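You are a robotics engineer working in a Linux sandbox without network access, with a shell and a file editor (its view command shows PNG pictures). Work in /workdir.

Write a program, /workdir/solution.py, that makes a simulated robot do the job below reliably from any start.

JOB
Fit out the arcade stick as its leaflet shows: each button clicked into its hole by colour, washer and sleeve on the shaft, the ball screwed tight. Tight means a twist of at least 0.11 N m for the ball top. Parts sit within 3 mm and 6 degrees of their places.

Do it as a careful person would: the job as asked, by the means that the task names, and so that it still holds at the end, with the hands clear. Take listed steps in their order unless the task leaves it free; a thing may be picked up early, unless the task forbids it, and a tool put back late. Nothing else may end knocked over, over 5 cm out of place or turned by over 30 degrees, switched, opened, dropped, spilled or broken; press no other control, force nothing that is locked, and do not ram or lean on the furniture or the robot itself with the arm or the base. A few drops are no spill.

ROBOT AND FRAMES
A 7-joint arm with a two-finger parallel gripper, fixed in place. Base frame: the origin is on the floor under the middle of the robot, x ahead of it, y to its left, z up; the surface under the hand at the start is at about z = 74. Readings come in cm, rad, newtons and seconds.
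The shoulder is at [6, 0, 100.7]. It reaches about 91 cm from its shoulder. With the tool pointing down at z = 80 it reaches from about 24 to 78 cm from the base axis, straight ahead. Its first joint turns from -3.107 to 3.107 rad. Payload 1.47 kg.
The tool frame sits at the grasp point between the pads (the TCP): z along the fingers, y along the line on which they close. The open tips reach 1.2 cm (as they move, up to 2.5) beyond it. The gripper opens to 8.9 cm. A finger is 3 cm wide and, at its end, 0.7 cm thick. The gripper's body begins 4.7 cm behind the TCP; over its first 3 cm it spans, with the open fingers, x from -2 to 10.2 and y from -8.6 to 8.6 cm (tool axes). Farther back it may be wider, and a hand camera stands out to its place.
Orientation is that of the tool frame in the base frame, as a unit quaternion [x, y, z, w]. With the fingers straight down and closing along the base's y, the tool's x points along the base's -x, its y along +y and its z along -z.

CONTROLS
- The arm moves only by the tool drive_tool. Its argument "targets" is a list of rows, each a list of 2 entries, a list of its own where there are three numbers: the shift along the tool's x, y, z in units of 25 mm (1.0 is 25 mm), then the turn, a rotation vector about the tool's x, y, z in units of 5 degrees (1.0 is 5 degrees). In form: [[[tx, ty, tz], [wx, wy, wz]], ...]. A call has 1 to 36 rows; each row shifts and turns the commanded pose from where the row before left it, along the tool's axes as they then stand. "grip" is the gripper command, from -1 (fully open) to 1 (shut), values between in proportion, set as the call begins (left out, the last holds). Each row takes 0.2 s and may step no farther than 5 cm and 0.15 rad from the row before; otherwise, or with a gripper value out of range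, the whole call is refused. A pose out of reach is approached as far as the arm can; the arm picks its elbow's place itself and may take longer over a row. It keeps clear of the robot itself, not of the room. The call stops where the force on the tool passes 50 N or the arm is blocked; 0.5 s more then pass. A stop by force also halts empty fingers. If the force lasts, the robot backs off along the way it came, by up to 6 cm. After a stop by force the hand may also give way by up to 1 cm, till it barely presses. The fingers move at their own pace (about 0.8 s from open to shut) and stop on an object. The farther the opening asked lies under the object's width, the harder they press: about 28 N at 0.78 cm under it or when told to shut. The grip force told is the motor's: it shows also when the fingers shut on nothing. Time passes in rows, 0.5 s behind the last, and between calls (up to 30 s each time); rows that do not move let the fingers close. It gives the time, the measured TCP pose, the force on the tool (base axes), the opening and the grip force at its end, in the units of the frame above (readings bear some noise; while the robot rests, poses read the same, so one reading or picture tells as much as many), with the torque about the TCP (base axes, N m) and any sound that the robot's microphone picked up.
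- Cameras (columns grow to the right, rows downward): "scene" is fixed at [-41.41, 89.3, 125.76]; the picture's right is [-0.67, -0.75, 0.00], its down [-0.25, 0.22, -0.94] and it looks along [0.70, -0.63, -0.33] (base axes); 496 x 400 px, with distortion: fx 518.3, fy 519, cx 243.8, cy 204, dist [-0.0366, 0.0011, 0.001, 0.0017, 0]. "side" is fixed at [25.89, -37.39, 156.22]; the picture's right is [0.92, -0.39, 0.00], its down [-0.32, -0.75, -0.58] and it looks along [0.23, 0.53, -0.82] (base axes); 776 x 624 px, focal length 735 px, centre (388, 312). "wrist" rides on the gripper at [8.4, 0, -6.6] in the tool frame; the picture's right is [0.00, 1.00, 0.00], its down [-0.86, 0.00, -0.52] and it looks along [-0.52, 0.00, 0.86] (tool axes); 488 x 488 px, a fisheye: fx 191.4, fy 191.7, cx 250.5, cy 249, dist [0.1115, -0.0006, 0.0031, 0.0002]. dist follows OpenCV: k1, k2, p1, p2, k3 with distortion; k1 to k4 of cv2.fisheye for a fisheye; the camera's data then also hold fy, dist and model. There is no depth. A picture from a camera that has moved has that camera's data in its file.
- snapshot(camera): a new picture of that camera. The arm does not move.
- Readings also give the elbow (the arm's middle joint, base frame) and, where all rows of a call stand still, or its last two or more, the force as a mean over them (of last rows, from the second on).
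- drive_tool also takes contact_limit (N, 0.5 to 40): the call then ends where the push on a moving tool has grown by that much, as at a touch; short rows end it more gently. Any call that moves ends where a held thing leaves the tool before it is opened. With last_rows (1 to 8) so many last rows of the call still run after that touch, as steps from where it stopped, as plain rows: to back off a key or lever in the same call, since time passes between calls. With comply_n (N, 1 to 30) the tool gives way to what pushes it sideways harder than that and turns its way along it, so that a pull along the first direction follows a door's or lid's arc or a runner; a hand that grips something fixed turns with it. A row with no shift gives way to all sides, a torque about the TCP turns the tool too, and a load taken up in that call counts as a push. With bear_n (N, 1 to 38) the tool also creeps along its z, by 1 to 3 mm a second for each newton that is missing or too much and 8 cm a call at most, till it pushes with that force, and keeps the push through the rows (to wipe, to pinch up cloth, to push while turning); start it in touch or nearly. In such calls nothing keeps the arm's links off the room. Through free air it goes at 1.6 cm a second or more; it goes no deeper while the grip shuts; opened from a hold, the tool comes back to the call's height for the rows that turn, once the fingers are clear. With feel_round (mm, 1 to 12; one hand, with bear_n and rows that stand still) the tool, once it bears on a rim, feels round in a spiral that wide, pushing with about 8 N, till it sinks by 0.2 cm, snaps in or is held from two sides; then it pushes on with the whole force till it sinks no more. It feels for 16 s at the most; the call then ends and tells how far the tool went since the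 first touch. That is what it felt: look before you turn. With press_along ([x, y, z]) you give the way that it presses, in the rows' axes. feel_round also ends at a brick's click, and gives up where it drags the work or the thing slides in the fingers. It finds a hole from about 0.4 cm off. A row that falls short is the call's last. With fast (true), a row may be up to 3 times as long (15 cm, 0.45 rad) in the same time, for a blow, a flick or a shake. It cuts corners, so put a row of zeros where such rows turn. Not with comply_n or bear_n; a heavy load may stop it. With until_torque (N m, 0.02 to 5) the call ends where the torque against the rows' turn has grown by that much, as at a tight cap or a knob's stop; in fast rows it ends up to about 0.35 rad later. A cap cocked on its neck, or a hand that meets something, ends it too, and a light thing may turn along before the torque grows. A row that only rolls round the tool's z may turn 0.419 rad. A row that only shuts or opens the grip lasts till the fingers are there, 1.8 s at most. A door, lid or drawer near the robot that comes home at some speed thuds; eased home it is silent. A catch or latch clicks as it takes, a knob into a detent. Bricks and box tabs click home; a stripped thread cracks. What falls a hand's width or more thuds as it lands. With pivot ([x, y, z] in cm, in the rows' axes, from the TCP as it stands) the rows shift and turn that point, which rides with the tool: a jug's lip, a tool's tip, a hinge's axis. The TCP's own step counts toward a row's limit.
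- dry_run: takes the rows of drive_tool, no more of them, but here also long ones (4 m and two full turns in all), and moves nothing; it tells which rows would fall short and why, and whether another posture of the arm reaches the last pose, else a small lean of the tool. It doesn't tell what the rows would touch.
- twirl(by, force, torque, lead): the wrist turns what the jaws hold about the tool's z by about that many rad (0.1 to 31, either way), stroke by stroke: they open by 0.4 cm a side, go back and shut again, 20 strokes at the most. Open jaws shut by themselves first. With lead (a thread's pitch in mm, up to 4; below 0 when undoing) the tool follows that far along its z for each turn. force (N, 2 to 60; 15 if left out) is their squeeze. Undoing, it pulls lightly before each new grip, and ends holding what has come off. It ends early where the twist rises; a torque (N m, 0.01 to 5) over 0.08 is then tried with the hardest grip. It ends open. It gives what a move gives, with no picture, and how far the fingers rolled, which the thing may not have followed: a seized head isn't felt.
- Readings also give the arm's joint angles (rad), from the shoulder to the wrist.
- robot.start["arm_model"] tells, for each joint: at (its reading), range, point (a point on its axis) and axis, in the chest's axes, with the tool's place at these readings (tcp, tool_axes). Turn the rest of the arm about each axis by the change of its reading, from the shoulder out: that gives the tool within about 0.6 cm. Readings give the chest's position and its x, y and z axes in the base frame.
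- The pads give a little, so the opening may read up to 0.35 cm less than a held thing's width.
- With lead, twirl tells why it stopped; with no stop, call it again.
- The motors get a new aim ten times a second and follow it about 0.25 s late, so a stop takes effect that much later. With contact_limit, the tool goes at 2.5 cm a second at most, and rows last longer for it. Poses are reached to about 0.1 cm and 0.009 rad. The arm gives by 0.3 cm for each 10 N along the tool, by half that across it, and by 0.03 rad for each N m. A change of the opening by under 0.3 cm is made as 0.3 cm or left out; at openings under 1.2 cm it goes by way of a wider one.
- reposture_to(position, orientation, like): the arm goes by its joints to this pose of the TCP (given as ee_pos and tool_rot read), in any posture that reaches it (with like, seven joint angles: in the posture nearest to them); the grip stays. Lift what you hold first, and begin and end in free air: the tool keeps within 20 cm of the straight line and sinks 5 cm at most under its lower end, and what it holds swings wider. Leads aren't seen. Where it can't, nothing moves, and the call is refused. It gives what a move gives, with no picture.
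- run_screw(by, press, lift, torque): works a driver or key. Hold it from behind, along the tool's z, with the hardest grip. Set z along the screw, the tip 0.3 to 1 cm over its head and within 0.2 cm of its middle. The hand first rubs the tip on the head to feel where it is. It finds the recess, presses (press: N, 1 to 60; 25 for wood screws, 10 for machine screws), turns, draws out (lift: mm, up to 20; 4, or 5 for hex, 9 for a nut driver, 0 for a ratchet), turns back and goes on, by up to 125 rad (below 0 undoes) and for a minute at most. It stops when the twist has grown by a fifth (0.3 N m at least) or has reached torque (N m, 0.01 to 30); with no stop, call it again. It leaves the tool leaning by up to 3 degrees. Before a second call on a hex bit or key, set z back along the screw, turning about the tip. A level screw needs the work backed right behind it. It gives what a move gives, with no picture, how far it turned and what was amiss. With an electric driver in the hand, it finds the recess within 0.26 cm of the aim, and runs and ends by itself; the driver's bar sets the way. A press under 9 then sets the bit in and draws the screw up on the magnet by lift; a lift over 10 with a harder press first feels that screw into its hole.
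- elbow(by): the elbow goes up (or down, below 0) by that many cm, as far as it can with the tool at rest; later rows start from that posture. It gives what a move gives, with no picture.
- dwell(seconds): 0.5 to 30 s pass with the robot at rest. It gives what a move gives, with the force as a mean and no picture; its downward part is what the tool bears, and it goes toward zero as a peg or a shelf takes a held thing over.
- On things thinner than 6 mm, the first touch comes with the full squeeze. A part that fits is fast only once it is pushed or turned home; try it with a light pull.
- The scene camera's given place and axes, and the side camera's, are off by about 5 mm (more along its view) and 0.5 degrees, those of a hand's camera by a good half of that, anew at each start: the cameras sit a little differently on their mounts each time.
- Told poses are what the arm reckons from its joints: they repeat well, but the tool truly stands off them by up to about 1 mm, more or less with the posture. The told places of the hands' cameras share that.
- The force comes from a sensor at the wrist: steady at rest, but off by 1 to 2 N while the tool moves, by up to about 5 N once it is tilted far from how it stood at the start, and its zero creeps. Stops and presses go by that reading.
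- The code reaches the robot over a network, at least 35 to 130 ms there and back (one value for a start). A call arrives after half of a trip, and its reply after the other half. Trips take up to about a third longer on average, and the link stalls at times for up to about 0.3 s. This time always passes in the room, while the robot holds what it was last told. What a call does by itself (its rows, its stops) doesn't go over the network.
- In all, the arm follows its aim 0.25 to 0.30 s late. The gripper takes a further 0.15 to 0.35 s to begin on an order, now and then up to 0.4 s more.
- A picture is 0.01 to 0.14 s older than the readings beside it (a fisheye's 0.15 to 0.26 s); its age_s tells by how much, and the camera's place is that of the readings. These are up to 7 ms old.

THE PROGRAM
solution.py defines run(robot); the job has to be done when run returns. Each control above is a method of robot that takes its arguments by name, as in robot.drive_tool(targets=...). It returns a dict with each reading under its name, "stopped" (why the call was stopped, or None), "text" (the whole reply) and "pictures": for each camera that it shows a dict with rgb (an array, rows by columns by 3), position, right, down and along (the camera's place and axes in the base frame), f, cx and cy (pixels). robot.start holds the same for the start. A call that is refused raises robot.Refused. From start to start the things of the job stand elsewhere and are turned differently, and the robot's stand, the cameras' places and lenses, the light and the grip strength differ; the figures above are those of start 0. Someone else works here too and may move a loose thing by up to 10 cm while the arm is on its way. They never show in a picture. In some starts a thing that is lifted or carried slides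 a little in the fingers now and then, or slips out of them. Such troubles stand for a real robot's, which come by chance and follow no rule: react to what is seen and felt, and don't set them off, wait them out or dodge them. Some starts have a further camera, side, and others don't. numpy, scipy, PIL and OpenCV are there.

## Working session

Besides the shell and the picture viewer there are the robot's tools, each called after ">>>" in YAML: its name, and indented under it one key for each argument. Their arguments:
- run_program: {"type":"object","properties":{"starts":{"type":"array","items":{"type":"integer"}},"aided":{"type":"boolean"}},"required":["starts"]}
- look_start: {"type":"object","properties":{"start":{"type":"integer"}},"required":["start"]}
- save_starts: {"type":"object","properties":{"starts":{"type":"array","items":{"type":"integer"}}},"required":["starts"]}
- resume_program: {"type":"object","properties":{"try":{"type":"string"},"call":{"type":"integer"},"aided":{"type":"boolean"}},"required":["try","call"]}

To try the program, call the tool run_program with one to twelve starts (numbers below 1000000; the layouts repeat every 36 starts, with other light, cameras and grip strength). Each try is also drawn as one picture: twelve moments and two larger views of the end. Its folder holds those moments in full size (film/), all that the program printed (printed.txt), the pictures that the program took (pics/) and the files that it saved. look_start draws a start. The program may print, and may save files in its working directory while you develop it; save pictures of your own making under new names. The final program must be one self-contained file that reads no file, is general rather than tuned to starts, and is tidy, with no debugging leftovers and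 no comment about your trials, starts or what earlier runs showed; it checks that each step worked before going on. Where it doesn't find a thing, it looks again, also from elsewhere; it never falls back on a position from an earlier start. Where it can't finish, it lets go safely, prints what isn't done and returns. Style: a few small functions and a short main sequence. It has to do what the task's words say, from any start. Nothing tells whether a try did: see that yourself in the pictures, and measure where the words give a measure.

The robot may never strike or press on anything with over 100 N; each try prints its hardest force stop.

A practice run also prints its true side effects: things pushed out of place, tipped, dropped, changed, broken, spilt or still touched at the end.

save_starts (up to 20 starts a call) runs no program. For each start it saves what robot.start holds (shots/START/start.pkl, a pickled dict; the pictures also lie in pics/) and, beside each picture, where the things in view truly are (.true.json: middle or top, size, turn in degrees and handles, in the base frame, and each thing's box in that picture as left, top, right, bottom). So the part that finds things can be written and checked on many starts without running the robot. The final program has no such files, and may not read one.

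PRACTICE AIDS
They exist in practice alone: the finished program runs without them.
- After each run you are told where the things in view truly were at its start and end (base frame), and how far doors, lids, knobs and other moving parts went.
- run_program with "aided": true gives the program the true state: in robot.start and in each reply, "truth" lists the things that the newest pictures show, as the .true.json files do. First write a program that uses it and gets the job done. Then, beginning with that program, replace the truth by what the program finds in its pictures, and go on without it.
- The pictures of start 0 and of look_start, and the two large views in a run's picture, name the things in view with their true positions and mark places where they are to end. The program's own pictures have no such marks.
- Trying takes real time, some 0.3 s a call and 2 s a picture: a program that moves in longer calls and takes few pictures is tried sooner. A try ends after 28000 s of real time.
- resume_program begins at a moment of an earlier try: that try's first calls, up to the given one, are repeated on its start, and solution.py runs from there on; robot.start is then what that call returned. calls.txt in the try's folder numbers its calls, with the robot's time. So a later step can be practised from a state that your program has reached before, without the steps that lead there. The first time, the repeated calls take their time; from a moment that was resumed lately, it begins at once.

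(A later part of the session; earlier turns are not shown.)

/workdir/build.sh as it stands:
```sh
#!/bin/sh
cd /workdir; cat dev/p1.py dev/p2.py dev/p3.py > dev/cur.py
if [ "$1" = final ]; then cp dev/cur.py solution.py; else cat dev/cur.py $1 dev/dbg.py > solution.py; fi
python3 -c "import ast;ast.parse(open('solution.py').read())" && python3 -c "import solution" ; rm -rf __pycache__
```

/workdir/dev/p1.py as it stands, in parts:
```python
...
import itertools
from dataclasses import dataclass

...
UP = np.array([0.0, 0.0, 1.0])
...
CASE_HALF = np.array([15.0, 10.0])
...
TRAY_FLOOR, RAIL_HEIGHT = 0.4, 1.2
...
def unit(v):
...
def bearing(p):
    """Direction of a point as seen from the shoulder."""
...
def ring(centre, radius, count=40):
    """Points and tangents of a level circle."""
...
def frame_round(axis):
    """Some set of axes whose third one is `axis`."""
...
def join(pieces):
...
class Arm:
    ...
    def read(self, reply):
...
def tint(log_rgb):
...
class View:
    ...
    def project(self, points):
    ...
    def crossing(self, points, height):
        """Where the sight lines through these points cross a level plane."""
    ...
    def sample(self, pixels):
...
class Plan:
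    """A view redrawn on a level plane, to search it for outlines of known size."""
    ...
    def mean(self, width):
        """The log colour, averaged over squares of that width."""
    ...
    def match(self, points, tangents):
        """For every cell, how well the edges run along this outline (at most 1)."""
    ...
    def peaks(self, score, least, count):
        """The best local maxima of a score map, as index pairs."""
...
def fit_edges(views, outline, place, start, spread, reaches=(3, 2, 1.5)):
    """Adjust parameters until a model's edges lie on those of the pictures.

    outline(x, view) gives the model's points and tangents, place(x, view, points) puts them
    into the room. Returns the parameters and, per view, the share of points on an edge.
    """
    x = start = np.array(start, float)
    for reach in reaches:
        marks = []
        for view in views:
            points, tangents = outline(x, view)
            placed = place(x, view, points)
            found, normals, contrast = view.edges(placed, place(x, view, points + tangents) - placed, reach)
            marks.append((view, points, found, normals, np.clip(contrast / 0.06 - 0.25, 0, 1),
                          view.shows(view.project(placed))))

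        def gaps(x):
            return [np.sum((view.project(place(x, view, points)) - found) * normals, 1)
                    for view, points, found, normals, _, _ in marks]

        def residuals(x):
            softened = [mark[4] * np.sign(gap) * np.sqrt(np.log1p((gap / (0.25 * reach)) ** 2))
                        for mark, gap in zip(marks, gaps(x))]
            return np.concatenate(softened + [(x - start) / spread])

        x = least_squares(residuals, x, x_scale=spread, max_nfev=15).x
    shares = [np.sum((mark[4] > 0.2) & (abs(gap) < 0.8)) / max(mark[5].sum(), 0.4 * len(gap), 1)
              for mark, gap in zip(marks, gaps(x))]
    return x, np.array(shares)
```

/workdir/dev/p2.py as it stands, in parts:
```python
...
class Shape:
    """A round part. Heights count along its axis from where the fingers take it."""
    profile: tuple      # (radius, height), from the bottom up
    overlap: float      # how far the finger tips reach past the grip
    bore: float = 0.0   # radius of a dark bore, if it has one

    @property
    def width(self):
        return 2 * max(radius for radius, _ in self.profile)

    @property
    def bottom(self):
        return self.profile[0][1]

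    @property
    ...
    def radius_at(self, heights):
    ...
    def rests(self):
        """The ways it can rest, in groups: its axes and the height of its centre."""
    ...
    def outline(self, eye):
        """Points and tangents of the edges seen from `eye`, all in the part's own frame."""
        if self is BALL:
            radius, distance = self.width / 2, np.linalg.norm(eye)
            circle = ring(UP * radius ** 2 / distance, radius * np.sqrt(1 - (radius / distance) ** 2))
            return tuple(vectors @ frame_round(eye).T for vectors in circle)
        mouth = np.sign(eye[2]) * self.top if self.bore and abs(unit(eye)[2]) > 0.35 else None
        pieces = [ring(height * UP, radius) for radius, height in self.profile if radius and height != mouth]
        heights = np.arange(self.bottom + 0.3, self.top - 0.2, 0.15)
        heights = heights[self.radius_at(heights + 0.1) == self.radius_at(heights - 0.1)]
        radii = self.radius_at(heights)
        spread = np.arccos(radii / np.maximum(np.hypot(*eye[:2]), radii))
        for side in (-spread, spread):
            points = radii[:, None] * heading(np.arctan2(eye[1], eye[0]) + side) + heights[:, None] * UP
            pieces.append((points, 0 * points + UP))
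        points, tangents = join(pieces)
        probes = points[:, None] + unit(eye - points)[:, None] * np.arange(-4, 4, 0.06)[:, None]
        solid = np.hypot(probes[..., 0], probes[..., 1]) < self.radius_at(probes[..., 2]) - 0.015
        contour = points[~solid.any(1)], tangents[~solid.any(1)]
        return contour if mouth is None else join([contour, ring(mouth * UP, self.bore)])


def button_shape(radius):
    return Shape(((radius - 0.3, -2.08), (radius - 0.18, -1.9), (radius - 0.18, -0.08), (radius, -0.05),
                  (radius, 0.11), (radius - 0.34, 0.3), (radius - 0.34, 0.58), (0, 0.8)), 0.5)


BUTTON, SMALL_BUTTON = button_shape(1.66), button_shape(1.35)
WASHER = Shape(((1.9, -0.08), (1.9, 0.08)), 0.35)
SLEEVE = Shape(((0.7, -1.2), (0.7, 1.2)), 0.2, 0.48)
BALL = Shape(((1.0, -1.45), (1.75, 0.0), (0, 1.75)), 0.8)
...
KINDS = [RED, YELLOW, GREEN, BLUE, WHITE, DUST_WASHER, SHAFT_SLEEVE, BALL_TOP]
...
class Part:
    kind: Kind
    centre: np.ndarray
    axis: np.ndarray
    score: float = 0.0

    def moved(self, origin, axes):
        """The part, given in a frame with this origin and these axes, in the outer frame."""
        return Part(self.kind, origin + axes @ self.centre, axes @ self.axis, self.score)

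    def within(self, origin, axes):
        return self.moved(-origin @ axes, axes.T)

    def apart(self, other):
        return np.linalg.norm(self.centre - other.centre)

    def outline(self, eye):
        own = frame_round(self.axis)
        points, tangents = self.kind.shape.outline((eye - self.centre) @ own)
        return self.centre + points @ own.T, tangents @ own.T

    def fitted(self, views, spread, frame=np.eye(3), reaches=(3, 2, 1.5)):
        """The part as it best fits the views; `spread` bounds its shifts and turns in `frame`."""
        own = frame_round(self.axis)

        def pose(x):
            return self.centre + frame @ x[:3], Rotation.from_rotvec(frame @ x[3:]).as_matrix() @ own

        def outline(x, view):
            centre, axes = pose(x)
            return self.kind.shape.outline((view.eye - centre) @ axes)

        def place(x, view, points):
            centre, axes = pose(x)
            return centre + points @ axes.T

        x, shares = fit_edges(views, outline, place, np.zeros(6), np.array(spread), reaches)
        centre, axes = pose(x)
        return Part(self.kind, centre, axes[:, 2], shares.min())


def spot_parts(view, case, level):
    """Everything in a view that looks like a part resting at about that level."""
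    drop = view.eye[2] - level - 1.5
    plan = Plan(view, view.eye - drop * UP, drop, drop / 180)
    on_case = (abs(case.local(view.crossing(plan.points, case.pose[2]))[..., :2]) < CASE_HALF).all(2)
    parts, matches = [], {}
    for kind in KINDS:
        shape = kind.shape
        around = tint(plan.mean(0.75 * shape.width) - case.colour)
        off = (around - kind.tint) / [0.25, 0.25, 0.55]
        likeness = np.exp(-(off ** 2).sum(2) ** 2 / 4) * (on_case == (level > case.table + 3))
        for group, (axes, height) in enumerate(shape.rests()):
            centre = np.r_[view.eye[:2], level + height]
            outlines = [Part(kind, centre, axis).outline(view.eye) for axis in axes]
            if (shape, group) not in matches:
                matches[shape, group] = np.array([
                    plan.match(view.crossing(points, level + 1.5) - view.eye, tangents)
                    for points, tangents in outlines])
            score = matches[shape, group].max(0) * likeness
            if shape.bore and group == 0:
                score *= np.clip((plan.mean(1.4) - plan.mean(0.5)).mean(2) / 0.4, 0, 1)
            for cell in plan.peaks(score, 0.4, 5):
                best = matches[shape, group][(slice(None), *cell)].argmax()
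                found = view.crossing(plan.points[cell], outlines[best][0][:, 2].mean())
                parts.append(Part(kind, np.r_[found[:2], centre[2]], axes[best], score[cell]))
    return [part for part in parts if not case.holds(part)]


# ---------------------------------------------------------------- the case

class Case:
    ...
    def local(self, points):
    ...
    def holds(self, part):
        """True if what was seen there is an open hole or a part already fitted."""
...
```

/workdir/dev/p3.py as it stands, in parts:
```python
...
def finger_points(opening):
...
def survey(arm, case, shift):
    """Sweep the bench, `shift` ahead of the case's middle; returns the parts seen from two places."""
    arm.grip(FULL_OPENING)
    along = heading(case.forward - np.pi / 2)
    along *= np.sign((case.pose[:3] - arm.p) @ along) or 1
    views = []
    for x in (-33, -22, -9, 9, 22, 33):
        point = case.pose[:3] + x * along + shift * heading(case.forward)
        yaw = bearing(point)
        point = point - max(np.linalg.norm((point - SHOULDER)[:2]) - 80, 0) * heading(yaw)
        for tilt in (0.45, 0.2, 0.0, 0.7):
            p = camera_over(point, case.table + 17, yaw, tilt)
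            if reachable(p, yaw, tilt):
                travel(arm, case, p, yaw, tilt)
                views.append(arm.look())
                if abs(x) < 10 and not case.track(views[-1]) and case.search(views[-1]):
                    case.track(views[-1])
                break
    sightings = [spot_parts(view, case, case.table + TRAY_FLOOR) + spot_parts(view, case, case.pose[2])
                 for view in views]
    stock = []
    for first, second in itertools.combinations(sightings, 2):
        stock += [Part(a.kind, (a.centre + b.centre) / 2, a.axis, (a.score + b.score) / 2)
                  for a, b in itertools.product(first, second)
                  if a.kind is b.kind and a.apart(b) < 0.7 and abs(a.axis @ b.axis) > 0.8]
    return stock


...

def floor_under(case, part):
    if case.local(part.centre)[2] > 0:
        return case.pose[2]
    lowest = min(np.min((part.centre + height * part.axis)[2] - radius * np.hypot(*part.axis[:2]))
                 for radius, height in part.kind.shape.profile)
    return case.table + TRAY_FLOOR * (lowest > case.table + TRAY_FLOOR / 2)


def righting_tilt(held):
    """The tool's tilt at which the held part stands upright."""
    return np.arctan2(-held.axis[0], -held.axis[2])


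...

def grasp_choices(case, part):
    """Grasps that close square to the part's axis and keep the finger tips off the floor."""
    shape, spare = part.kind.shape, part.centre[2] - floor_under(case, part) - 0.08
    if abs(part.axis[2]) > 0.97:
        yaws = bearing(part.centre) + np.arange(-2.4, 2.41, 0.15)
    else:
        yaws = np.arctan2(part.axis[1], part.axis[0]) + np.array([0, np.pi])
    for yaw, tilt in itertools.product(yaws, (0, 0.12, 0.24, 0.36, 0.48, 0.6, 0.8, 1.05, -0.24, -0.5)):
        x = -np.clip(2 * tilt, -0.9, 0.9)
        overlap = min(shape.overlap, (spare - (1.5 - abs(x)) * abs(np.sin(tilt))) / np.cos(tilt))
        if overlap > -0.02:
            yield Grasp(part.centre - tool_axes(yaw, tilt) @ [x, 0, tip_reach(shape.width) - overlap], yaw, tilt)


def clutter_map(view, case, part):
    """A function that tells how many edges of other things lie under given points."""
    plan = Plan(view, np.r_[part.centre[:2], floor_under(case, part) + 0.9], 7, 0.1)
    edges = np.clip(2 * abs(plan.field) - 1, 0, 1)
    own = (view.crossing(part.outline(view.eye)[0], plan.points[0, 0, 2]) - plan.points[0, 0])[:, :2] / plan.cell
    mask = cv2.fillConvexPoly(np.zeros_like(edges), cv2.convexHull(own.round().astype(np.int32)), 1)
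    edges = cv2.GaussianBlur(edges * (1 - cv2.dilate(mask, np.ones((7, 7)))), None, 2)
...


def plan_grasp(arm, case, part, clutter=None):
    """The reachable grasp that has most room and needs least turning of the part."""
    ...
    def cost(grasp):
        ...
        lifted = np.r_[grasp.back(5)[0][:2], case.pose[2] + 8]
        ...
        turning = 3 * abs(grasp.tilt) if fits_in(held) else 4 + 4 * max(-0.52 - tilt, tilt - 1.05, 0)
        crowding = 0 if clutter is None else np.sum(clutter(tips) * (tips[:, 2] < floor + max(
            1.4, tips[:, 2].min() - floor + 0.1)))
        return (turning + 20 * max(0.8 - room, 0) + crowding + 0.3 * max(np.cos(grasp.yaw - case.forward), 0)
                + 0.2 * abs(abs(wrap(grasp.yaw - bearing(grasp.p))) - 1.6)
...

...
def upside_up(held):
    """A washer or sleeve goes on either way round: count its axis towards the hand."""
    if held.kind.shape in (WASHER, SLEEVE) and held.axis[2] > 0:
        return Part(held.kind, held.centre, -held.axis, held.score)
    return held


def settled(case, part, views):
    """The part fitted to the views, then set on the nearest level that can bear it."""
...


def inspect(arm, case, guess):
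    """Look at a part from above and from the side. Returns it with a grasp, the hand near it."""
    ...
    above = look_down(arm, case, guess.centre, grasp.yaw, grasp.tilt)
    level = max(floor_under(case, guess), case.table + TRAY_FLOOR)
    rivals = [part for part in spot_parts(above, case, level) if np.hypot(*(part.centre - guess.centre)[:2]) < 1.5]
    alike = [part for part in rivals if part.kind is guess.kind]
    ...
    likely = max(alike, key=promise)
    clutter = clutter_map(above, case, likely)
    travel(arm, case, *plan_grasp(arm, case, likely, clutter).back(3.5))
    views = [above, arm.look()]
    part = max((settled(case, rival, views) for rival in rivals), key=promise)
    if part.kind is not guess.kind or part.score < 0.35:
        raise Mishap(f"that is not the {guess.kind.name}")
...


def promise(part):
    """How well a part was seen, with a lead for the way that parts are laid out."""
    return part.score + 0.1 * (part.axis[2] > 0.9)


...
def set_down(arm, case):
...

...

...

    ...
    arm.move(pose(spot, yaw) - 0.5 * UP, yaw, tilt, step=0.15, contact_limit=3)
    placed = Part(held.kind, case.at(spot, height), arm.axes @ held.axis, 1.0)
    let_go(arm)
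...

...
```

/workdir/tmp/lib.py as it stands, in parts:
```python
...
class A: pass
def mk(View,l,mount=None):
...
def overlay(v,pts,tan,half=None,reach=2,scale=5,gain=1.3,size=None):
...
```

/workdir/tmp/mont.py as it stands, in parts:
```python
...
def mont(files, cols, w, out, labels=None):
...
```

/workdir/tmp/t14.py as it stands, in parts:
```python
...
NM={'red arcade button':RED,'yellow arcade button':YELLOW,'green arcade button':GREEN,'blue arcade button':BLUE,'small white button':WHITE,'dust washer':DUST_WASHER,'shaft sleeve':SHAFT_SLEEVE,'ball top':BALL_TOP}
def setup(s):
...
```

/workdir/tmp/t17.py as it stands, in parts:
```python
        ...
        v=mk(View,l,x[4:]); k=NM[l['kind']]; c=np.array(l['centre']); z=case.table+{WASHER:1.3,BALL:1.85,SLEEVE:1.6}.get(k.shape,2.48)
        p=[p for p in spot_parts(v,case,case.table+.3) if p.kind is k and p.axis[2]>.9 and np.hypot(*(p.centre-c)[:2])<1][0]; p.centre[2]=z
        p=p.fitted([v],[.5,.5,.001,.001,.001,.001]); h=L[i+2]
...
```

```bash
cd /workdir && python3 - <<'E'
s=open('/workdir/dev/p2.py').read()
a=s.index('def spot_parts'); b=s.index('# ---------------------------------------------------------------- the case')
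s=s[:a]+'''def spot_parts(view, case, on_panel):
    """Everything in a view that looks like a part resting on the panel, or else on a tray or the mat."""
    floor = case.pose[2] if on_panel else case.table + TRAY_FLOOR
    drop = view.eye[2] - floor - 1.5
    plan = Plan(view, view.eye - drop * UP, drop, drop / 180)
    over_case = (abs(case.local(view.crossing(plan.points, case.pose[2]))[..., :2]) < CASE_HALF).all(2)
    parts = []
    for shape in (BUTTON, SMALL_BUTTON, WASHER, SLEEVE, BALL):
        tints = tint(plan.mean(0.75 * shape.width) - case.colour)
        for axes, height in shape.rests():
            centre = np.r_[view.eye[:2], floor + height]
            outlines = [shape.outline_at(centre, axis, view.eye) for axis in axes]
            matches = np.array([plan.match(view.crossing(points, floor + 1.5) - view.eye, tangents)
                                for points, tangents in outlines]) * (over_case == on_panel)
            if shape.bore and len(axes) == 1:
                matches *= np.clip((plan.mean(1.4) - plan.mean(0.5)).mean(2) / 0.4, 0, 1)
            for kind in (kind for kind in KINDS if kind.shape is shape):
                unlike = (((tints - kind.tint) / [0.25, 0.25, 0.55]) ** 2).sum(2)
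                score = matches.max(0) * np.exp(-unlike ** 2 / 4)
                for row, column in plan.peaks(score, 0.4, 5):
                    best = matches[:, row, column].argmax()
                    found = view.crossing(plan.points[row, column], outlines[best][0][:, 2].mean())
                    part = Part(kind, np.r_[found[:2], centre[2]], axes[best], score[row, column], floor)
                    parts.append(part if on_panel or not on_mat(view, case, part) else lowered(view, part))
    return [part for part in parts if not case.holds(part)]


def on_mat(view, case, part):
    """True if the part has the blue mat all round it."""
    points = part.outline(view.eye)[0]
    middle = np.r_[part.centre[:2], points[:, 2].mean()]
    around = view.sample(view.project(points + 0.45 * unit(points - middle))[None])[0]
    return np.median(tint(np.log(around + 12) - case.colour) @ [-1, 1, 0]) > 0.2


def lowered(view, part):
    return replace(part, centre=view.crossing(part.centre, part.centre[2] - TRAY_FLOOR), floor=part.floor - TRAY_FLOOR)


'''+s[b:]
s=s.replace('''    score: float = 0.0

    def moved''','''    score: float = 0.0
    floor: float = 0.0

    def moved''')
s=s.replace("return Part(self.kind, origin + axes @ self.centre, axes @ self.axis, self.score)","return replace(self, centre=origin + axes @ self.centre, axis=axes @ self.axis)")
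s=s.replace('''        own = frame_round(self.axis)
        points, tangents = self.kind.shape.outline((eye - self.centre) @ own)
        return self.centre + points @ own.T, tangents @ own.T
''','''        return self.kind.shape.outline_at(self.centre, self.axis, eye)
''')
s=s.replace('''def button_shape''','''    def outline_at(self, centre, axis, eye):
        own = frame_round(axis)
        points, tangents = self.outline((eye - centre) @ own)
        return centre + points @ own.T, tangents @ own.T


def button_shape''').replace("self.bore)])\n\n\n    def outline_at","self.bore)])\n\n    def outline_at")
s=s.replace("return Part(self.kind, centre, axes[:, 2], shares.min())","return replace(self, centre=centre, axis=axes[:, 2], score=shares.min())")
open('/workdir/dev/p2.py','w').write(s)
s=open('/workdir/dev/p1.py').read()
s=s.replace("import dataclass","import dataclass, replace")
open('/workdir/dev/p1.py','w').write(s)
s=open('/workdir/dev/p3.py').read()
a=s.index('def floor_under'); b=s.index('def righting_tilt')
s=s[:a]+s[b:]
s=s.replace("np.arctan2(-held.axis[0], -held.axis[2])","np.arctan2(held.axis[0], -held.axis[2])")
s=s.replace("floor_under(case, part)","part.floor").replace("grasp_choices(case, part)","grasp_choices(part)").replace("clutter_map(view, case, part)","clutter_map(view, part)").replace("clutter_map(above, case, likely)","clutter_map(above, likely)")
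s=s.replace("spot_parts(view, case, case.table + TRAY_FLOOR) + spot_parts(view, case, case.pose[2])\n                 for view in views]","spot_parts(view, case, False) + spot_parts(view, case, True) for view in views]")
s=s.replace("Part(a.kind, (a.centre + b.centre) / 2, a.axis, (a.score + b.score) / 2)","replace(a, centre=(a.centre + b.centre) / 2, score=(a.score + b.score) / 2)")
s=s.replace("return Part(held.kind, held.centre, -held.axis, held.score)","return replace(held, axis=-held.axis)")
s=s.replace("arm.axes @ held.axis, 1.0)","arm.axes @ held.axis, 1.0, case.pose[2])")
a=s.index('def settled'); b=s.index('def inspect')
s=s[:a]+'''def settled(part, views):
    """The part as fitted to the view from above, scored by how well all views bear it out."""
    lean, spin = 0.2 if part.axis[2] < -0.9 else 0.001, 0.3 if abs(part.axis[2]) < 0.9 else 0.001
    free = part.fitted(views, [0.5, 0.5, 0.5, lean, lean, spin])
    rise = free.centre[2] - part.centre[2]
    if abs(rise) < 0.35:
        part = replace(part, axis=free.axis).fitted(views[:1], [0.3, 0.3] + [0.001] * 4, reaches=(2, 1.5))
    else:
        part = free
    return replace(part, score=free.score - 0.25 * abs(rise))


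'''+s[b:]
s=s.replace('''    level = max(floor_under(case, guess), case.table + TRAY_FLOOR)
    rivals = [part for part in spot_parts(above, case, level) if np.hypot(*(part.centre - guess.centre)[:2]) < 1.5]''','''    rivals = [part for part in spot_parts(above, case, guess.floor > case.table + 3)
              if np.hypot(*(part.centre - guess.centre)[:2]) < 1.5]''')
s=s.replace("settled(case, rival, views)","settled(rival, views)")
open('/workdir/dev/p3.py','w').write(s)
E
./build.sh
cat > tmp/t18.py <<'E'
from t14 import *
for s in (1,2,13):
  L,x,case=setup(s)
  for i,l in enumerate(L):
    if l['tag']=='nadir' and i>len(L)-23:
        v=mk(View,l,x[4:]); k=NM[l['kind']]; c=np.array(l['centre']); t=time.time()
        R=[p for p in spot_parts(v,case,False) if np.hypot(*(p.centre-c)[:2])<1.5]
        p=max([p for p in R if p.kind is k],key=promise)
        arm=A(); arm.p=l['p']; arm.yaw=np.arctan2(l['axes'][1,0],l['axes'][0,0]); cl=clutter_map(v,p)
        g=plan_grasp(arm,case,p,cl); h=upside_up(p.within(g.p,g.axes))
        Q=sorted([settled(p,[v,mk(View,L[i+1],x[4:])]) for p in R],key=promise)[::-1]; q=Q[0]
        print(k.name,round(time.time()-t,2),round(g.yaw-bearing(g.p),2),g.tilt,'crowd',cl(g.p+finger_points(k.shape.width+1)@g.axes.T).sum().round(1),q.centre-c,[(q.kind.name[:3],round(promise(q),2)) for q in Q[:3]])
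E
python3 tmp/t18.py
```

```text
yellow button 1.51 2.25 -0.24 crowd 25.7 [-0.001 -0.171  0.67 ] [('yel', np.float64(0.92)), ('yel', np.float64(0.46)), ('yel', np.float64(0.25))]
white button 1.31 2.1 -0.24 crowd 12.6 [0.046 0.063 0.67 ] [('whi', np.float64(0.49)), ('whi', np.float64(0.36)), ('whi', np.float64(0.31))]
dust washer 1.17 -0.45 0 crowd 6.7 [ 0.098 -0.077 -0.03 ] [('dus', np.float64(0.52)), ('sha', np.float64(0.32)), ('dus', np.float64(0.32))]
shaft sleeve 1.21 -0.3 0.48 crowd 47.8 [ 0.068  0.002 -0.01 ] [('sha', np.float64(0.51)), ('sha', np.float64(0.22)), ('whi', np.float64(0.07))]
ball top 1.44 -0.15 0 crowd 1.9 [ 0.088  0.041 -0.16 ] [('bal', np.float64(0.8)), ('red', np.float64(0.64)), ('red', np.float64(0.34))]
yellow button 1.34 2.25 -0.24 crowd 34.2 [-0.002  0.016  0.65 ] [('yel', np.float64(0.81)), ('yel', np.float64(0.52)), ('yel', np.float64(0.25))]
white button 1.38 2.1 -0.24 crowd 11.4 [-0.072  0.075  0.65 ] [('whi', np.float64(0.69)), ('whi', np.float64(0.47)), ('whi', np.float64(0.41))]
dust washer 1.31 2.4 0 crowd 8.4 [-0.047  0.048 -0.05 ] [('dus', np.float64(1.04)), ('dus', np.float64(0.8)), ('sha', np.float64(0.36))]
shaft sleeve 1.14 -0.45 0.48 crowd 25.9 [ 0.163 -0.208 -0.5  ] [('sha', np.float64(0.54)), ('sha', np.float64(0.3))]
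ball top 1.2 -0.3 0 crowd 2.3 [ 0.01   0.064 -0.18 ] [('bal', np.float64(0.88)), ('red', np.float64(0.64)), ('red', np.float64(0.36))]
yellow button 1.27 1.95 -0.24 crowd 32.0 [0.088 0.054 0.661] [('yel', np.float64(0.39)), ('yel', np.float64(0.38)), ('yel', np.float64(0.26))]
white button 1.36 2.25 -0.24 crowd 13.8 [ 0.107 -0.077  0.661] [('whi', np.float64(0.51)), ('whi', np.float64(0.39)), ('whi', np.float64(0.32))]
dust washer 0.93 2.4 0 crowd 6.8 [ 0.083 -0.021 -0.039] [('dus', np.float64(1.04)), ('dus', np.float64(0.84)), ('sha', np.float64(0.3))]
shaft sleeve 1.23 -0.15 0.48 crowd 78.5 [ 0.076 -0.08  -0.019] [('sha', np.float64(0.62)), ('whi', np.float64(0.56)), ('whi', np.float64(0.39))]
ball top 1.43 -0.3 0 crowd 1.3 [ 0.03  -0.076 -0.169] [('bal', np.float64(0.74)), ('red', np.float64(0.72)), ('red', np.float64(0.44))]
```

```bash
cd /workdir && cat > tmp/t19.py <<'E'
from t14 import *
ims=[]
for s,names in ((13,('yellow','white','ball','shaft')),(2,('shaft',)),(1,('washer',))):
  L,x,case=setup(s)
  for i,l in enumerate(L):
    if l['tag']=='nadir' and i>len(L)-23 and any(n in l['kind'] for n in names):
        v=mk(View,l,x[4:]); w=mk(View,L[i+1],x[4:]); k=NM[l['kind']]; c=np.array(l['centre'])
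        p=max([p for p in spot_parts(v,case,False) if np.hypot(*(p.centre-c)[:2])<1.5 and p.kind is k],key=promise)
        f=p.fitted([v,w],[.5,.5,.5,.001,.001,.001]); print(k.name,f.centre-p.centre,f.score)
        ims+=[overlay(u,*f.outline(u.eye),size=300,gain=1.1) for u in (v,w)]
mont(ims[::2]+ims[1::2],6,300,'tmp/a.png')
E
python3 tmp/t19.py
```

```text
yellow button [0.169 0.03  0.232] 0.3484848484848485
white button [-0.002  0.067  0.1  ] 0.43661971830985913
shaft sleeve [ 0.074  0.079 -0.057] 0.5348837209302325
ball top [0.002 0.001 0.245] 0.7
shaft sleeve [ 0.133 -0.286 -0.47 ] 0.5584415584415584
dust washer [0.022 0.041 0.005] 0.4222222222222222
```

View /workdir/tmp/a.png

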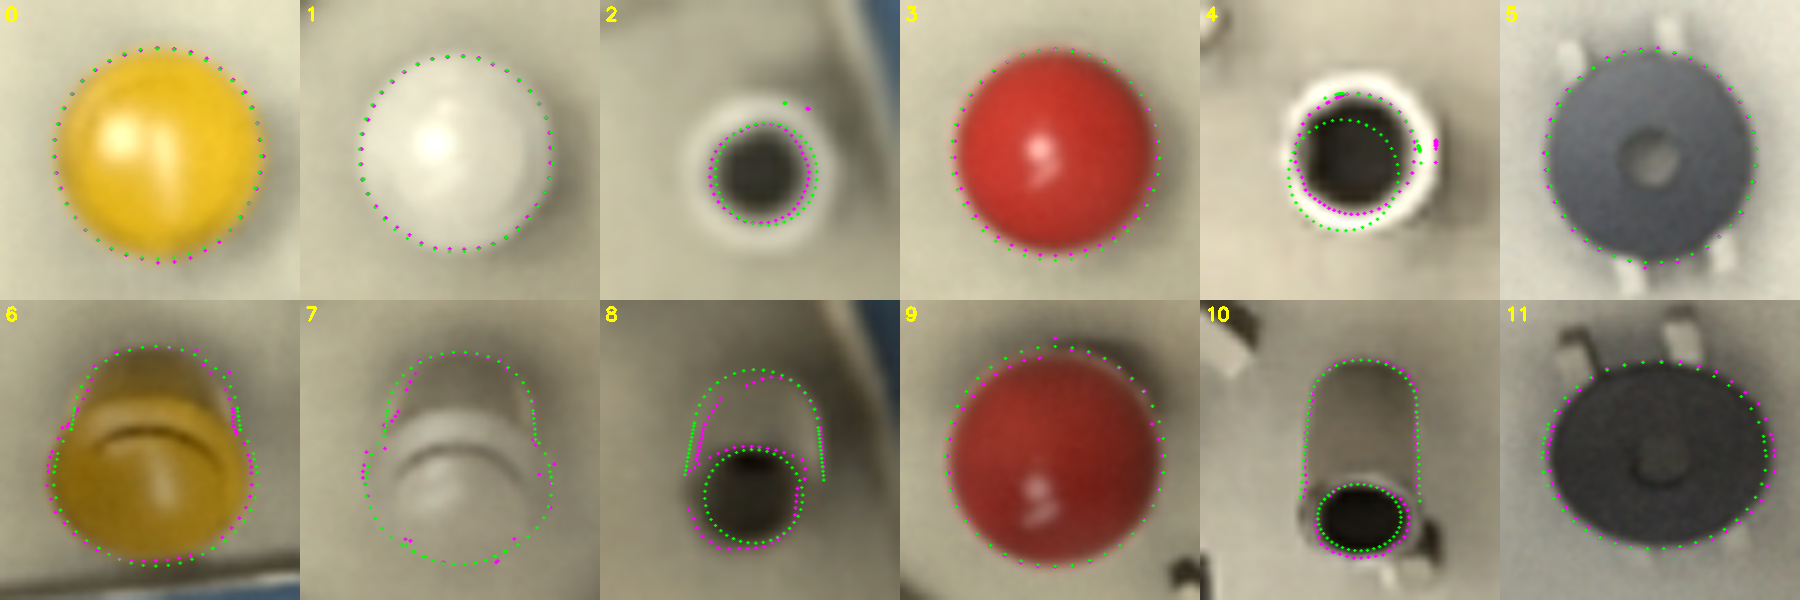

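```bash
cd /workdir && python3 - <<'E'
s=open('/workdir/dev/p2.py').read()
s=s.replace('''    bore: float = 0.0   # radius of a dark bore, if it has one
''','''    bore: float = 0.0   # radius of a dark bore, if it has one
    rim: tuple = ()     # (radius, height) of an edge that also shows inside the outline
''')
a=s.index('        points, tangents = join(pieces)\n'); b=s.index('    def outline_at')
s=s[:a]+'''        points, tangents = join(pieces)
        steps = np.arange(-4, 4, 0.06)
        probes = points[:, None] + unit(eye - points)[:, None] * steps[:, None]
        solid = np.hypot(probes[..., 0], probes[..., 1]) < self.radius_at(probes[..., 2]) - 0.015
        if self.rim:
            solid[np.ix_(points[:, 2] == self.rim[1], steps < 0)] = False
        contour = points[~solid.any(1)], tangents[~solid.any(1)]
        return contour if mouth is None else join([contour, ring(mouth * UP, self.bore)])

'''+s[b:]
s=s.replace("(0, 0.8)), 0.5)","(0, 0.8)),\n                 0.5, rim=(radius, 0.11))")
open('/workdir/dev/p2.py','w').write(s)
s=open('/workdir/dev/p1.py').read()
s=s.replace("(abs(gap) < 0.8)","(abs(gap) < 1.1)")
open('/workdir/dev/p1.py','w').write(s)
s=open('/workdir/dev/p3.py').read()
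s=s.replace("np.clip(2 * abs(plan.field) - 1, 0, 1)","np.clip((abs(plan.field) - 0.8) / 0.15, 0, 1)")
s=s.replace('''        crowding = 0 if clutter is None else np.sum(clutter(tips) * (tips[:, 2] < floor + max(
            1.4, tips[:, 2].min() - floor + 0.1)))
''','''        low = tips[tips[:, 2] < max(floor + 1.4, tips[:, 2].min() + 0.1)]
        crowding = 3 * clutter(low).mean() if clutter else 0
''')
a=s.index('def settled'); b=s.index('def inspect')
s=s[:a]+'''def settled(part, views):
    """The part as fitted to the view from above, scored by how well all views bear it out."""
    lean, spin = 0.2 if part.axis[2] < -0.9 else 0.001, 0.3 if abs(part.axis[2]) < 0.9 else 0.001
    free = part.fitted(views, [0.5, 0.5, 0.5, lean, lean, spin])
    rise = abs(free.centre[2] - part.centre[2])
    score = (part.score + free.score - 0.25 * rise) / 2
    if rise > 0.7:
        return replace(free, score=score)
    fit = replace(part, axis=free.axis).fitted(views[:1], [0.3, 0.3] + [0.001] * 4, reaches=(2, 1.5))
    return replace(fit, score=score)


'''+s[b:]
s=s.replace("part.score < 0.35","part.score < 0.5").replace("part.score + 0.1 * (part.axis[2] > 0.9)","part.score + 0.05 * (part.axis[2] > 0.9)")
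open('/workdir/dev/p3.py','w').write(s)
E
./build.sh; sed -i 's/round(promise(q),2)/float(round(promise(q),2))/' tmp/t18.py; python3 tmp/t18.py; sed -i 's/case,case.table+.3)/case,False)/' tmp/t17.py; python3 tmp/t17.py | grep -E "bu|blue|white"
```

```text
yellow button 1.33 2.1 0 crowd 7.2 [-0.001 -0.171  0.67 ] [('yel', 0.87), ('yel', 0.67), ('yel', 0.47)]
white button 1.42 1.8 0 crowd 2.5 [0.046 0.063 0.67 ] [('whi', 0.78), ('whi', 0.62), ('whi', 0.48)]
dust washer 1.09 1.8 0 crowd 1.9 [ 0.098 -0.077 -0.03 ] [('dus', 0.82), ('dus', 0.72), ('sha', 0.47)]
shaft sleeve 1.1 2.1 0 crowd 40.2 [ 0.068  0.002 -0.01 ] [('sha', 0.8), ('sha', 0.44)]
ball top 1.29 1.65 0 crowd 6.2 [ 0.088  0.041 -0.16 ] [('bal', 0.88), ('red', 0.77), ('red', 0.58)]
yellow button 1.28 1.8 0 crowd 23.4 [-0.002  0.016  0.65 ] [('yel', 0.84), ('yel', 0.73), ('yel', 0.47)]
white button 1.34 1.8 0 crowd 2.9 [-0.072  0.075  0.65 ] [('whi', 0.87), ('whi', 0.73), ('whi', 0.48)]
dust washer 1.27 2.1 0 crowd 1.3 [-0.047  0.048 -0.05 ] [('dus', 0.97), ('dus', 0.85), ('sha', 0.47)]
shaft sleeve 1.1 2.1 0 crowd 13.9 [ 0.11   0.015 -0.03 ] [('sha', 0.68), ('sha', 0.4)]
ball top 1.18 1.65 0 crowd 6.8 [ 0.01   0.064 -0.18 ] [('bal', 0.96), ('red', 0.74), ('red', 0.62)]
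yellow button 1.24 1.8 0 crowd 10.1 [0.088 0.055 0.661] [('yel', 0.8), ('yel', 0.68), ('yel', 0.47)]
white button 1.35 2.1 0 crowd 6.9 [ 0.107 -0.077  0.661] [('whi', 0.76), ('whi', 0.59), ('whi', 0.47)]
dust washer 0.94 2.1 0 crowd 2.0 [ 0.083 -0.021 -0.039] [('dus', 0.98), ('dus', 0.88), ('sha', 0.41)]
shaft sleeve 1.16 0.45 0.36 crowd 55.6 [ 0.076 -0.08  -0.019] [('sha', 0.81), ('whi', 0.51), ('sha', 0.5)]
ball top 1.28 1.65 0 crowd 11.0 [ 0.03  -0.076 -0.169] [('bal', 0.89), ('red', 0.81), ('red', 0.71)]
1 red bu  | [ 0.12  0.11 -0.03] p-0.01 0.88 y0.11 0.69 | [ 0.15  0.16 -0.02] p0.00 0.85 y0.18 0.51
1 red bu  | [-0.01  0.09  0.03] p-0.06 0.84 y0.06 0.83 | [-0.06  0.15 -0.05] p0.01 0.85 y0.19 0.63
1 white   | [-0.1   0.16 -0.03] p-0.02 0.85 y-0.03 0.56 | [-0.11  0.06  0.03] p0.01 0.85 y-0.01 0.57
2 red bu  | [-0.18  0.09  0.  ] p0.01 0.81 y-0.09 0.38 | [-0.18  0.04  0.07] p0.01 0.95 y-0.01 0.47
2 blue b  | [ 0.03  0.02 -0.08] p-0.11 0.90 y0.01 0.41 | [-0.13  0.02  0.08] p0.01 0.92 y0.03 0.83
2 blue b  | [-0.01 -0.02  0.01] p-0.00 0.74 y-0.02 0.74 | [ 0.1   0.03 -0.  ] p-0.09 0.89 y0.03 0.86
2 red bu  | [-0.09  0.03  0.03] p0.02 0.91 y0.01 0.85 | [ 0.05  0.02 -0.01] p-0.10 0.84 y0.02 0.85
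2 white   | [-0.19  0.08  0.  ] p0.01 0.86 y0.08 0.28 | [-0.19  0.03  0.07] p0.01 0.83 y0.07 0.51
13 red bu  | [-0.12  0.    0.02] p0.02 0.86 y0.06 0.58 | [-0.14 -0.1   0.1 ] p0.01 0.88 y-0.09 0.82
13 red bu  | [-0.08 -0.04  0.03] p0.02 0.88 y-0.04 0.77 | [ 0.12 -0.06 -0.03] p-0.10 0.87 y-0.06 0.81
13 white   | [-0.15 -0.04 -0.12] p-0.00 0.76 y0.07 0.26 | [ 0.1  -0.07 -0.12] p-0.09 0.84 y-0.06 0.67
```

>>> run_program:
  starts: [20,5,4]
  aided: true

```text
start 20: the program ran to its end; ended at 806 s after 490 calls; force stops 0; side effects: none; picture: runs/008_start20/film.png
truly, at the start (base frame, cm): arcade stick case middle [48.0, 16.9, 78.7], turned -99.0 degrees; dust washer middle [49.2, 42.0, 75.3], turned -90.0 degrees; shaft sleeve middle [53.8, 49.3, 74.6], turned -147.0 degrees; red arcade button middle [49.6, -14.1, 75.8], turned -86.0 degrees; yellow arcade button middle [36.4, -8.3, 75.8], turned -86.0 degrees; green arcade button middle [43.3, -14.6, 75.8], turned -86.0 degrees; blue arcade button middle [55.5, -6.8, 75.8], turned -86.0 degrees; blue arcade button middle [36.9, -15.0, 75.8], turned -86.0 degrees; green arcade button middle [49.1, -7.3, 75.8], turned -86.0 degrees; red arcade button middle [42.7, -7.8, 75.8], turned -86.0 degrees; yellow arcade button middle [56.0, -13.6, 75.8], turned -86.0 degrees; small white button middle [36.4, 42.0, 75.8], turned -90.0 degrees; ball top middle [42.6, 42.0, 76.0], turned -90.0 degrees; lever tray middle [46.0, 42.0, 74.6], turned -90.0 degrees; leaflet middle [76.6, 13.2, 87.3], turned -90.0 degrees
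truly, at the end (base frame, cm): arcade stick case middle [47.9, 17.0, 78.7], turned -99.0 degrees; dust washer middle [49.0, 26.1, 79.9], turned -103.0 degrees; shaft sleeve middle [53.8, 49.4, 74.6], turned -147.0 degrees; red arcade button middle [45.2, 10.5, 79.3], turned -51.0 degrees; yellow arcade button middle [49.8, 13.6, 79.3], turned -54.0 degrees; green arcade button middle [49.1, 9.9, 79.3], turned -52.0 degrees; blue arcade button middle [47.9, 6.2, 79.3], turned -70.0 degrees; blue arcade button middle [45.1, 18.2, 79.3], turned -39.0 degrees; green arcade button middle [45.8, 14.3, 79.3], turned -53.0 degrees; red arcade button middle [49.0, 17.6, 79.3], turned -48.0 degrees; yellow arcade button middle [44.0, 6.9, 79.3], turned -61.0 degrees; small white button middle [55.3, 17.6, 79.3], turned -117.0 degrees; ball top middle [42.7, 42.5, 76.0], turned -89.0 degrees; lever tray middle [46.1, 42.5, 74.6], turned -90.0 degrees; duster middle [70.5, 45.8, 76.1], its own corners [[67.3, 42.1, 74.1], [74.0, 36.9, 74.1], [65.4, 40.6, 74.1], [77.3, 49.4, 74.1]], 18% lying open
Looking again: the dust washer was missed.
Looking again: the dust washer was missed.
Looking again: the dust washer was missed.
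Looking again: something is in the way to the shaft sleeve.
Looking again: that is not the shaft sleeve.
Looking again: the shaft sleeve is not where it was.
Looking again: the shaft sleeve is out of reach.
Stopped: no shaft sleeve could be taken. Not fitted: shaft sleeve, ball top.

start 5: the program ran to its end; ended at 913 s after 471 calls; force stops 0; side effects: none; picture: runs/008_start5/film.png
truly, at the start (base frame, cm): arcade stick case middle [50.3, 13.4, 78.7], turned -87.0 degrees; dust washer middle [49.2, 37.0, 75.3], turned -90.0 degrees; shaft sleeve middle [54.7, 44.6, 75.2], turned 29.0 degrees; red arcade button middle [48.9, -17.3, 75.8], turned -98.0 degrees; yellow arcade button middle [37.3, -8.7, 75.8], turned -98.0 degrees; green arcade button middle [42.6, -16.4, 75.8], turned -98.0 degrees; blue arcade button middle [56.3, -11.5, 75.8], turned -98.0 degrees; blue arcade button middle [36.3, -15.4, 75.8], turned -98.0 degrees; green arcade button middle [49.9, -10.6, 75.8], turned -98.0 degrees; red arcade button middle [43.6, -9.6, 75.8], turned -98.0 degrees; yellow arcade button middle [55.3, -18.2, 75.8], turned -98.0 degrees; small white button middle [36.4, 37.0, 75.8], turned -90.0 degrees; ball top middle [42.6, 37.0, 76.0], turned -90.0 degrees; button tray middle [46.3, -13.5, 74.5], turned -98.0 degrees; leaflet middle [79.3, 6.3, 87.3], turned -107.0 degrees; lever tray middle [46.0, 37.0, 74.6], turned -90.0 degrees
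truly, at the end (base frame, cm): arcade stick case middle [50.3, 13.4, 78.7], turned -87.0 degrees; dust washer middle [49.5, 22.5, 79.9], turned -105.0 degrees; shaft sleeve middle [49.5, 22.5, 81.2], turned 7.0 degrees; red arcade button middle [51.2, 14.2, 79.3], turned -56.0 degrees; yellow arcade button middle [48.6, 2.7, 79.3], turned -80.0 degrees; green arcade button middle [48.8, 10.3, 79.3], turned -62.0 degrees; blue arcade button middle [52.6, 2.9, 79.3], turned -82.0 degrees; blue arcade button middle [47.3, 14.0, 79.3], turned -59.0 degrees; green arcade button middle [53.0, 6.7, 79.3], turned -76.0 degrees; red arcade button middle [49.0, 6.5, 79.3], turned -66.0 degrees; yellow arcade button middle [52.8, 10.5, 79.3], turned -65.0 degrees; small white button middle [57.4, 15.5, 79.3], turned -133.0 degrees; ball top middle [49.5, 22.5, 84.1], turned -3.0 degrees; lever tray middle [46.1, 37.3, 74.6], turned -90.0 degrees; duster middle [70.5, 40.8, 76.1], its own corners [[67.3, 37.1, 74.1], [74.0, 31.9, 74.1], [65.4, 35.6, 74.1], [77.3, 44.4, 74.1]], 18% lying open; leaflet middle [79.3, 6.3, 87.3], turned -107.0 degrees
Looking again: the red button was missed.
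Looking again: the dust washer was missed.
Looking again: the dust washer was missed.
Looking again: that is not the shaft sleeve.
The arcade stick is fitted out.

start 4: the program ran to its end; ended at 628 s after 396 calls; force stops 0; side effects: none; picture: runs/008_start4/film.png
truly, at the start (base frame, cm): arcade stick case middle [24.9, 50.1, 78.7], turned -52.0 degrees; dust washer middle [8.6, 68.0, 75.3], turned -45.0 degrees; shaft sleeve middle [10.8, 80.7, 74.6], turned -165.0 degrees; red arcade button middle [49.3, 29.6, 75.8], turned -39.0 degrees; yellow arcade button middle [35.9, 24.0, 75.8], turned -39.0 degrees; green arcade button middle [45.2, 24.6, 75.8], turned -39.0 degrees; blue arcade button middle [48.1, 38.8, 75.8], turned -39.0 degrees; blue arcade button middle [41.2, 19.7, 75.8], turned -39.0 degrees; green arcade button middle [44.0, 33.9, 75.8], turned -39.0 degrees; red arcade button middle [40.0, 28.9, 75.8], turned -39.0 degrees; yellow arcade button middle [53.3, 34.5, 75.8], turned -39.0 degrees; small white button middle [-0.4, 59.0, 75.8], turned -45.0 degrees; ball top middle [4.0, 63.4, 76.0], turned -45.0 degrees; lever tray middle [6.4, 65.8, 74.6], turned -45.0 degrees
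truly, at the end (base frame, cm): arcade stick case middle [24.9, 50.1, 78.7], turned -52.0 degrees; dust washer middle [8.9, 68.0, 75.3], turned -50.0 degrees; shaft sleeve middle [10.8, 80.7, 74.6], turned -165.0 degrees; red arcade button middle [27.8, 43.7, 79.3], turned -8.0 degrees; yellow arcade button middle [29.6, 40.4, 79.3], turned -16.0 degrees; green arcade button middle [30.9, 46.2, 79.3], turned -9.0 degrees; blue arcade button middle [32.8, 42.8, 79.3], turned -20.0 degrees; blue arcade button middle [22.0, 48.9, 79.3], turned 6.0 degrees; green arcade button middle [25.4, 46.8, 79.3], turned -21.0 degrees; red arcade button middle [25.2, 51.4, 79.3], turned -6.0 degrees; yellow arcade button middle [28.6, 49.2, 79.3], turned -8.0 degrees; small white button middle [29.5, 55.9, 79.3], turned -75.0 degrees; ball top middle [3.9, 63.3, 76.0], turned -45.0 degrees; button tray middle [44.6, 29.3, 74.5], turned -39.0 degrees; battery cell middle [64.1, 22.6, 74.9], turned -45.0 degrees; battery cell middle [67.0, 25.4, 74.9], turned -45.0 degrees
Looking again: the dust washer was missed.
Looking again: the dust washer was missed.
Looking again: the dust washer was missed.
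Looking again: the dust washer was missed.
Stopped: no dust washer could be taken. Not fitted: dust washer, shaft sleeve, ball top.
```

```bash
cd /workdir && grep -v -E "settled|press|fit_button/move" runs/008_start5/notes.txt | cut -c1-190 | sed 's/the force on the tool changed by as much as.*/CONTACT/' | awk 'NR<42 || NR>72' | head -110
```

```text
   22.1 #15     calibrate/touch_panel/move/drive [45.03, 17.56, 82.24] open 0.0 F [0.0, 0.1, 0.6] None stopped in row 13: CONTACT
   24.9 #17   case v5 [-0.002  0.003 -0.     0.   ] [0.99, 1.0, 0.99, 0.99, 0.99]
   24.9 #17 calibrate v5  [50.248 13.436 79.77  -1.523] [ 6.59e-02  3.24e-02  3.54e-01  2.00e-04 -1.60e-03  1.80e-03]
   34.8 #24   case v8 [-0.083 -0.109 -0.    -0.001] [1.0]
   36.8 #26   case v9 [ 0.069  0.065  0.    -0.001] [0.99]
   39.9 #30 survey v11  86
   62.4 #37 inspect v13 red button[48.87, -17.29, 76.45][-0.0, -0.0, 1.0]s0.88 grasp rel-1.65 t0
   68.5 #42 seen_in_hand v14 red button[-0.06, 0.07, 1.98][0.07, 0.0, -1.0]s0.90
   71.2 #44 pick v14  red button[-0.06, 0.07, 2.04][-0.01, 0.0, -1.0]s0.88 3.33
   75.7 #47 seen_in_hand v15 red button[-0.09, -0.0, 1.87][0.0, 0.0, -1.0]s0.71
   75.7 #47   case v15 [-0.01   0.067  0.    -0.001] [0.99]
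   83.6 #52 insert v15  [0.04, -0.03, -0.81] F [0.6, -0.7, 0.2]
  104.5 #65 inspect v17 yellow button[55.14, -18.34, 76.45][0.0, -0.0, 1.0]s0.78 grasp rel-1.50 t0
  111.0 #70 seen_in_hand v18 yellow button[-0.14, 0.09, 1.87][0.09, -0.0, -1.0]s0.88
  113.6 #72 pick v18  yellow button[-0.1, 0.09, 2.04][0.0, 0.0, -1.0]s0.78 3.28
  117.9 #75 seen_in_hand v19 yellow button[-0.15, 0.08, 1.88][0.17, 0.0, -0.99]s0.78
  117.9 #75   case v19 [-0.038  0.037 -0.     0.002] [1.0]
  125.2 #80     fit_button/insert/move/drive [52.92, 10.59, 83.89] open 3.28 F [-0.3, 0.0, 0.4] None stopped in row 5: CONTACT
  127.5 #83 seen_in_hand v20 yellow button[-0.15, 0.02, 1.88][0.17, 0.0, -0.99]s0.75
  127.5 #83   case v20 [ 0.023 -0.033 -0.    -0.   ] [1.0]
  134.8 #88     fit_button/insert/move/drive [52.85, 10.53, 83.85] open 3.28 F [-0.3, 0.1, 0.5] None stopped in row 5: CONTACT
  142.3 #89     fit_button/insert/rest/drive [52.85, 10.22, 82.29] open 3.28 F [0.1, 0.2, 0.6] None stopped in row 3: it sank and bears again, or is held from two sides; the commanded pose i
  142.3 #89 insert v20  [0.3, -0.04, -1.6] F [0.1, 0.2, 0.6]
  161.2 #102 inspect v22 green button[49.87, -10.62, 76.45][0.0, -0.0, 1.0]s0.81 grasp rel-1.65 t0
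  167.0 #107 seen_in_hand v23 green button[0.01, 0.07, 1.91][0.08, 0.0, -1.0]s0.80
  169.7 #109 pick v23  green button[0.03, 0.07, 2.04][0.0, 0.0, -1.0]s0.81 3.28
  173.1 #112 seen_in_hand v24 green button[0.01, 0.08, 1.88][0.18, 0.0, -0.98]s0.82
  173.1 #112   case v24 [0.019 0.048 0.    0.001] [0.96]
  181.1 #117 insert v24  [0.04, -0.03, -0.75] F [-0.2, -0.6, 0.0]
  199.6 #130 inspect v26 blue button[56.19, -11.55, 76.45][-0.0, -0.0, 1.0]s0.85 grasp rel-1.65 t0
  205.6 #135 seen_in_hand v27 blue button[0.06, 0.05, 1.73][-0.01, 0.0, -1.0]s0.79
  208.2 #137 pick v27  blue button[0.08, 0.05, 1.97][0.01, 0.0, -1.0]s0.85 3.28
  211.7 #140 seen_in_hand v28 blue button[0.05, 0.08, 1.92][0.14, 0.0, -0.99]s0.80
  211.7 #140   case v28 [ 0.    -0.041  0.    -0.001] [0.95]
  219.6 #145 insert v28  [-0.03, -0.01, -0.83] F [-0.8, 1.1, 0.3]
  238.4 #158 inspect v30 blue button[36.13, -15.39, 76.45][-0.0, -0.0, 1.0]s0.84 grasp rel-2.40 t0
  249.6 #166 seen_in_hand v31 blue button[0.01, 0.04, 2.02][0.07, 0.0, -1.0]s0.92
  252.2 #168 pick v31  blue button[0.03, 0.04, 2.11][0.0, 0.0, -1.0]s0.84 3.28
  256.7 #171 seen_in_hand v32 blue button[-0.01, 0.09, 2.29][0.16, 0.0, -0.99]s0.63
  256.7 #171   case v32 [ 0.127 -0.026  0.     0.001] [0.95]
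  265.4 #177 insert v32  [0.01, -0.08, -0.83] F [-2.5, -0.9, 1.3]
  502.8 #333 pick RAISED the dust washer was missed
  513.8 #341   case v61 [ 0.055 -0.049  0.     0.004] [0.91]
  515.8 #343   case v62 [ 0.008  0.074  0.    -0.001] [0.92]
  519.2 #347 survey v64  37
  544.1 #354 inspect v66 dust washer[50.34, 37.19, 75.25][0.0, -0.0, 1.0]s0.90 grasp rel1.95 t0
  556.2 #359 pick RAISED the dust washer was missed
  566.4 #367   case v69 [-0.066 -0.061  0.    -0.001] [0.94]
  568.4 #369   case v70 [ 0.028  0.072  0.001 -0.001] [0.94]
  571.6 #373 survey v72  32
  597.4 #380 inspect v74 dust washer[50.45, 37.34, 75.25][0.0, -0.0, 1.0]s0.89 grasp rel2.10 t0
  603.9 #385 seen_in_hand v75 dust washer[0.02, 0.04, 2.06][-0.01, 0.0, -1.0]s0.92
  607.0 #387 pick v75  dust washer[0.02, 0.04, 2.11][-0.01, 0.0, -1.0]s0.89 3.65
  611.6 #390 seen_in_hand v76 dust washer[0.02, 0.03, 2.06][-0.01, 0.0, -1.0]s1.00
  611.6 #390   case v76 [ 0.028 -0.13   0.001  0.001] [0.81]
  620.4 #394 insert v76  [-0.02, 0.0, -2.79] F [-0.5, 3.0, 1.3]
  630.8 #403 inspect RAISED that is not the shaft sleeve
  630.8 #403 pick RAISED that is not the shaft sleeve
  639.3 #410   case v81 [ 0.017  0.044  0.    -0.   ] [0.93]
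  641.3 #412   case v82 [-0.02   0.11   0.     0.003] [0.92]
  644.5 #416 survey v84  30
  671.0 #423 inspect v86 shaft sleeve[54.67, 44.65, 75.17][-0.0, 0.0, 1.0]s0.70 grasp rel1.50 t0
  676.7 #428 seen_in_hand v87 shaft sleeve[0.01, 0.01, 2.2][0.06, 0.0, -1.0]s0.83
  679.4 #430 pick v87  shaft sleeve[0.0, 0.01, 2.37][0.0, 0.0, -1.0]s0.70 1.36
  683.3 #433 seen_in_hand v88 shaft sleeve[0.02, -0.01, 2.17][0.05, 0.0, -1.0]s0.60
  683.3 #433   case v88 [ 0.009 -0.106  0.001 -0.006] [0.89]
  691.8 #437     fit_sleeve/insert/move/drive [49.45, 22.59, 85.89] open 1.36 F [-0.9, -0.2, 0.6] None stopped in row 12: CONTACT
  693.8 #440 seen_in_hand v89 shaft sleeve[0.01, 0.0, 2.25][0.04, 0.0, -1.0]s0.66
  693.8 #440   case v89 [-0.017  0.014  0.001  0.   ] [0.88]
  703.2 #444 insert v89  [-0.03, -0.02, -2.94] F [-0.2, -0.3, 0.2]
  715.7 #452 inspect v91 ball top[42.59, 37.35, 75.82][0.0, 0.0, 1.0]s0.84 grasp rel1.65 t0
  723.3 #457 seen_in_hand v92 ball top[-0.05, 0.04, 1.58][-0.06, 0.0, -1.0]s1.00
  725.9 #459 pick v92  ball top[-0.04, 0.04, 1.71][0.0, 0.0, -1.0]s0.84 3.39
  729.5 #462 seen_in_hand v93 ball top[-0.05, 0.08, 1.55][0.08, -0.0, -1.0]s0.96
  729.5 #462   case v93 [ 0.033  0.042  0.001 -0.002] [0.84]
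  735.3 #466 insert v93  [-0.02, -0.04, -0.34] F [-2.1, -0.9, 3.3]
  910.9 #469     run/run/install/fit_ball [49.79, 22.4, 86.12] open 5.04 F [0.3, -0.1, 0.1] None the twist at the wrist rose to the torque asked for 5.41
```

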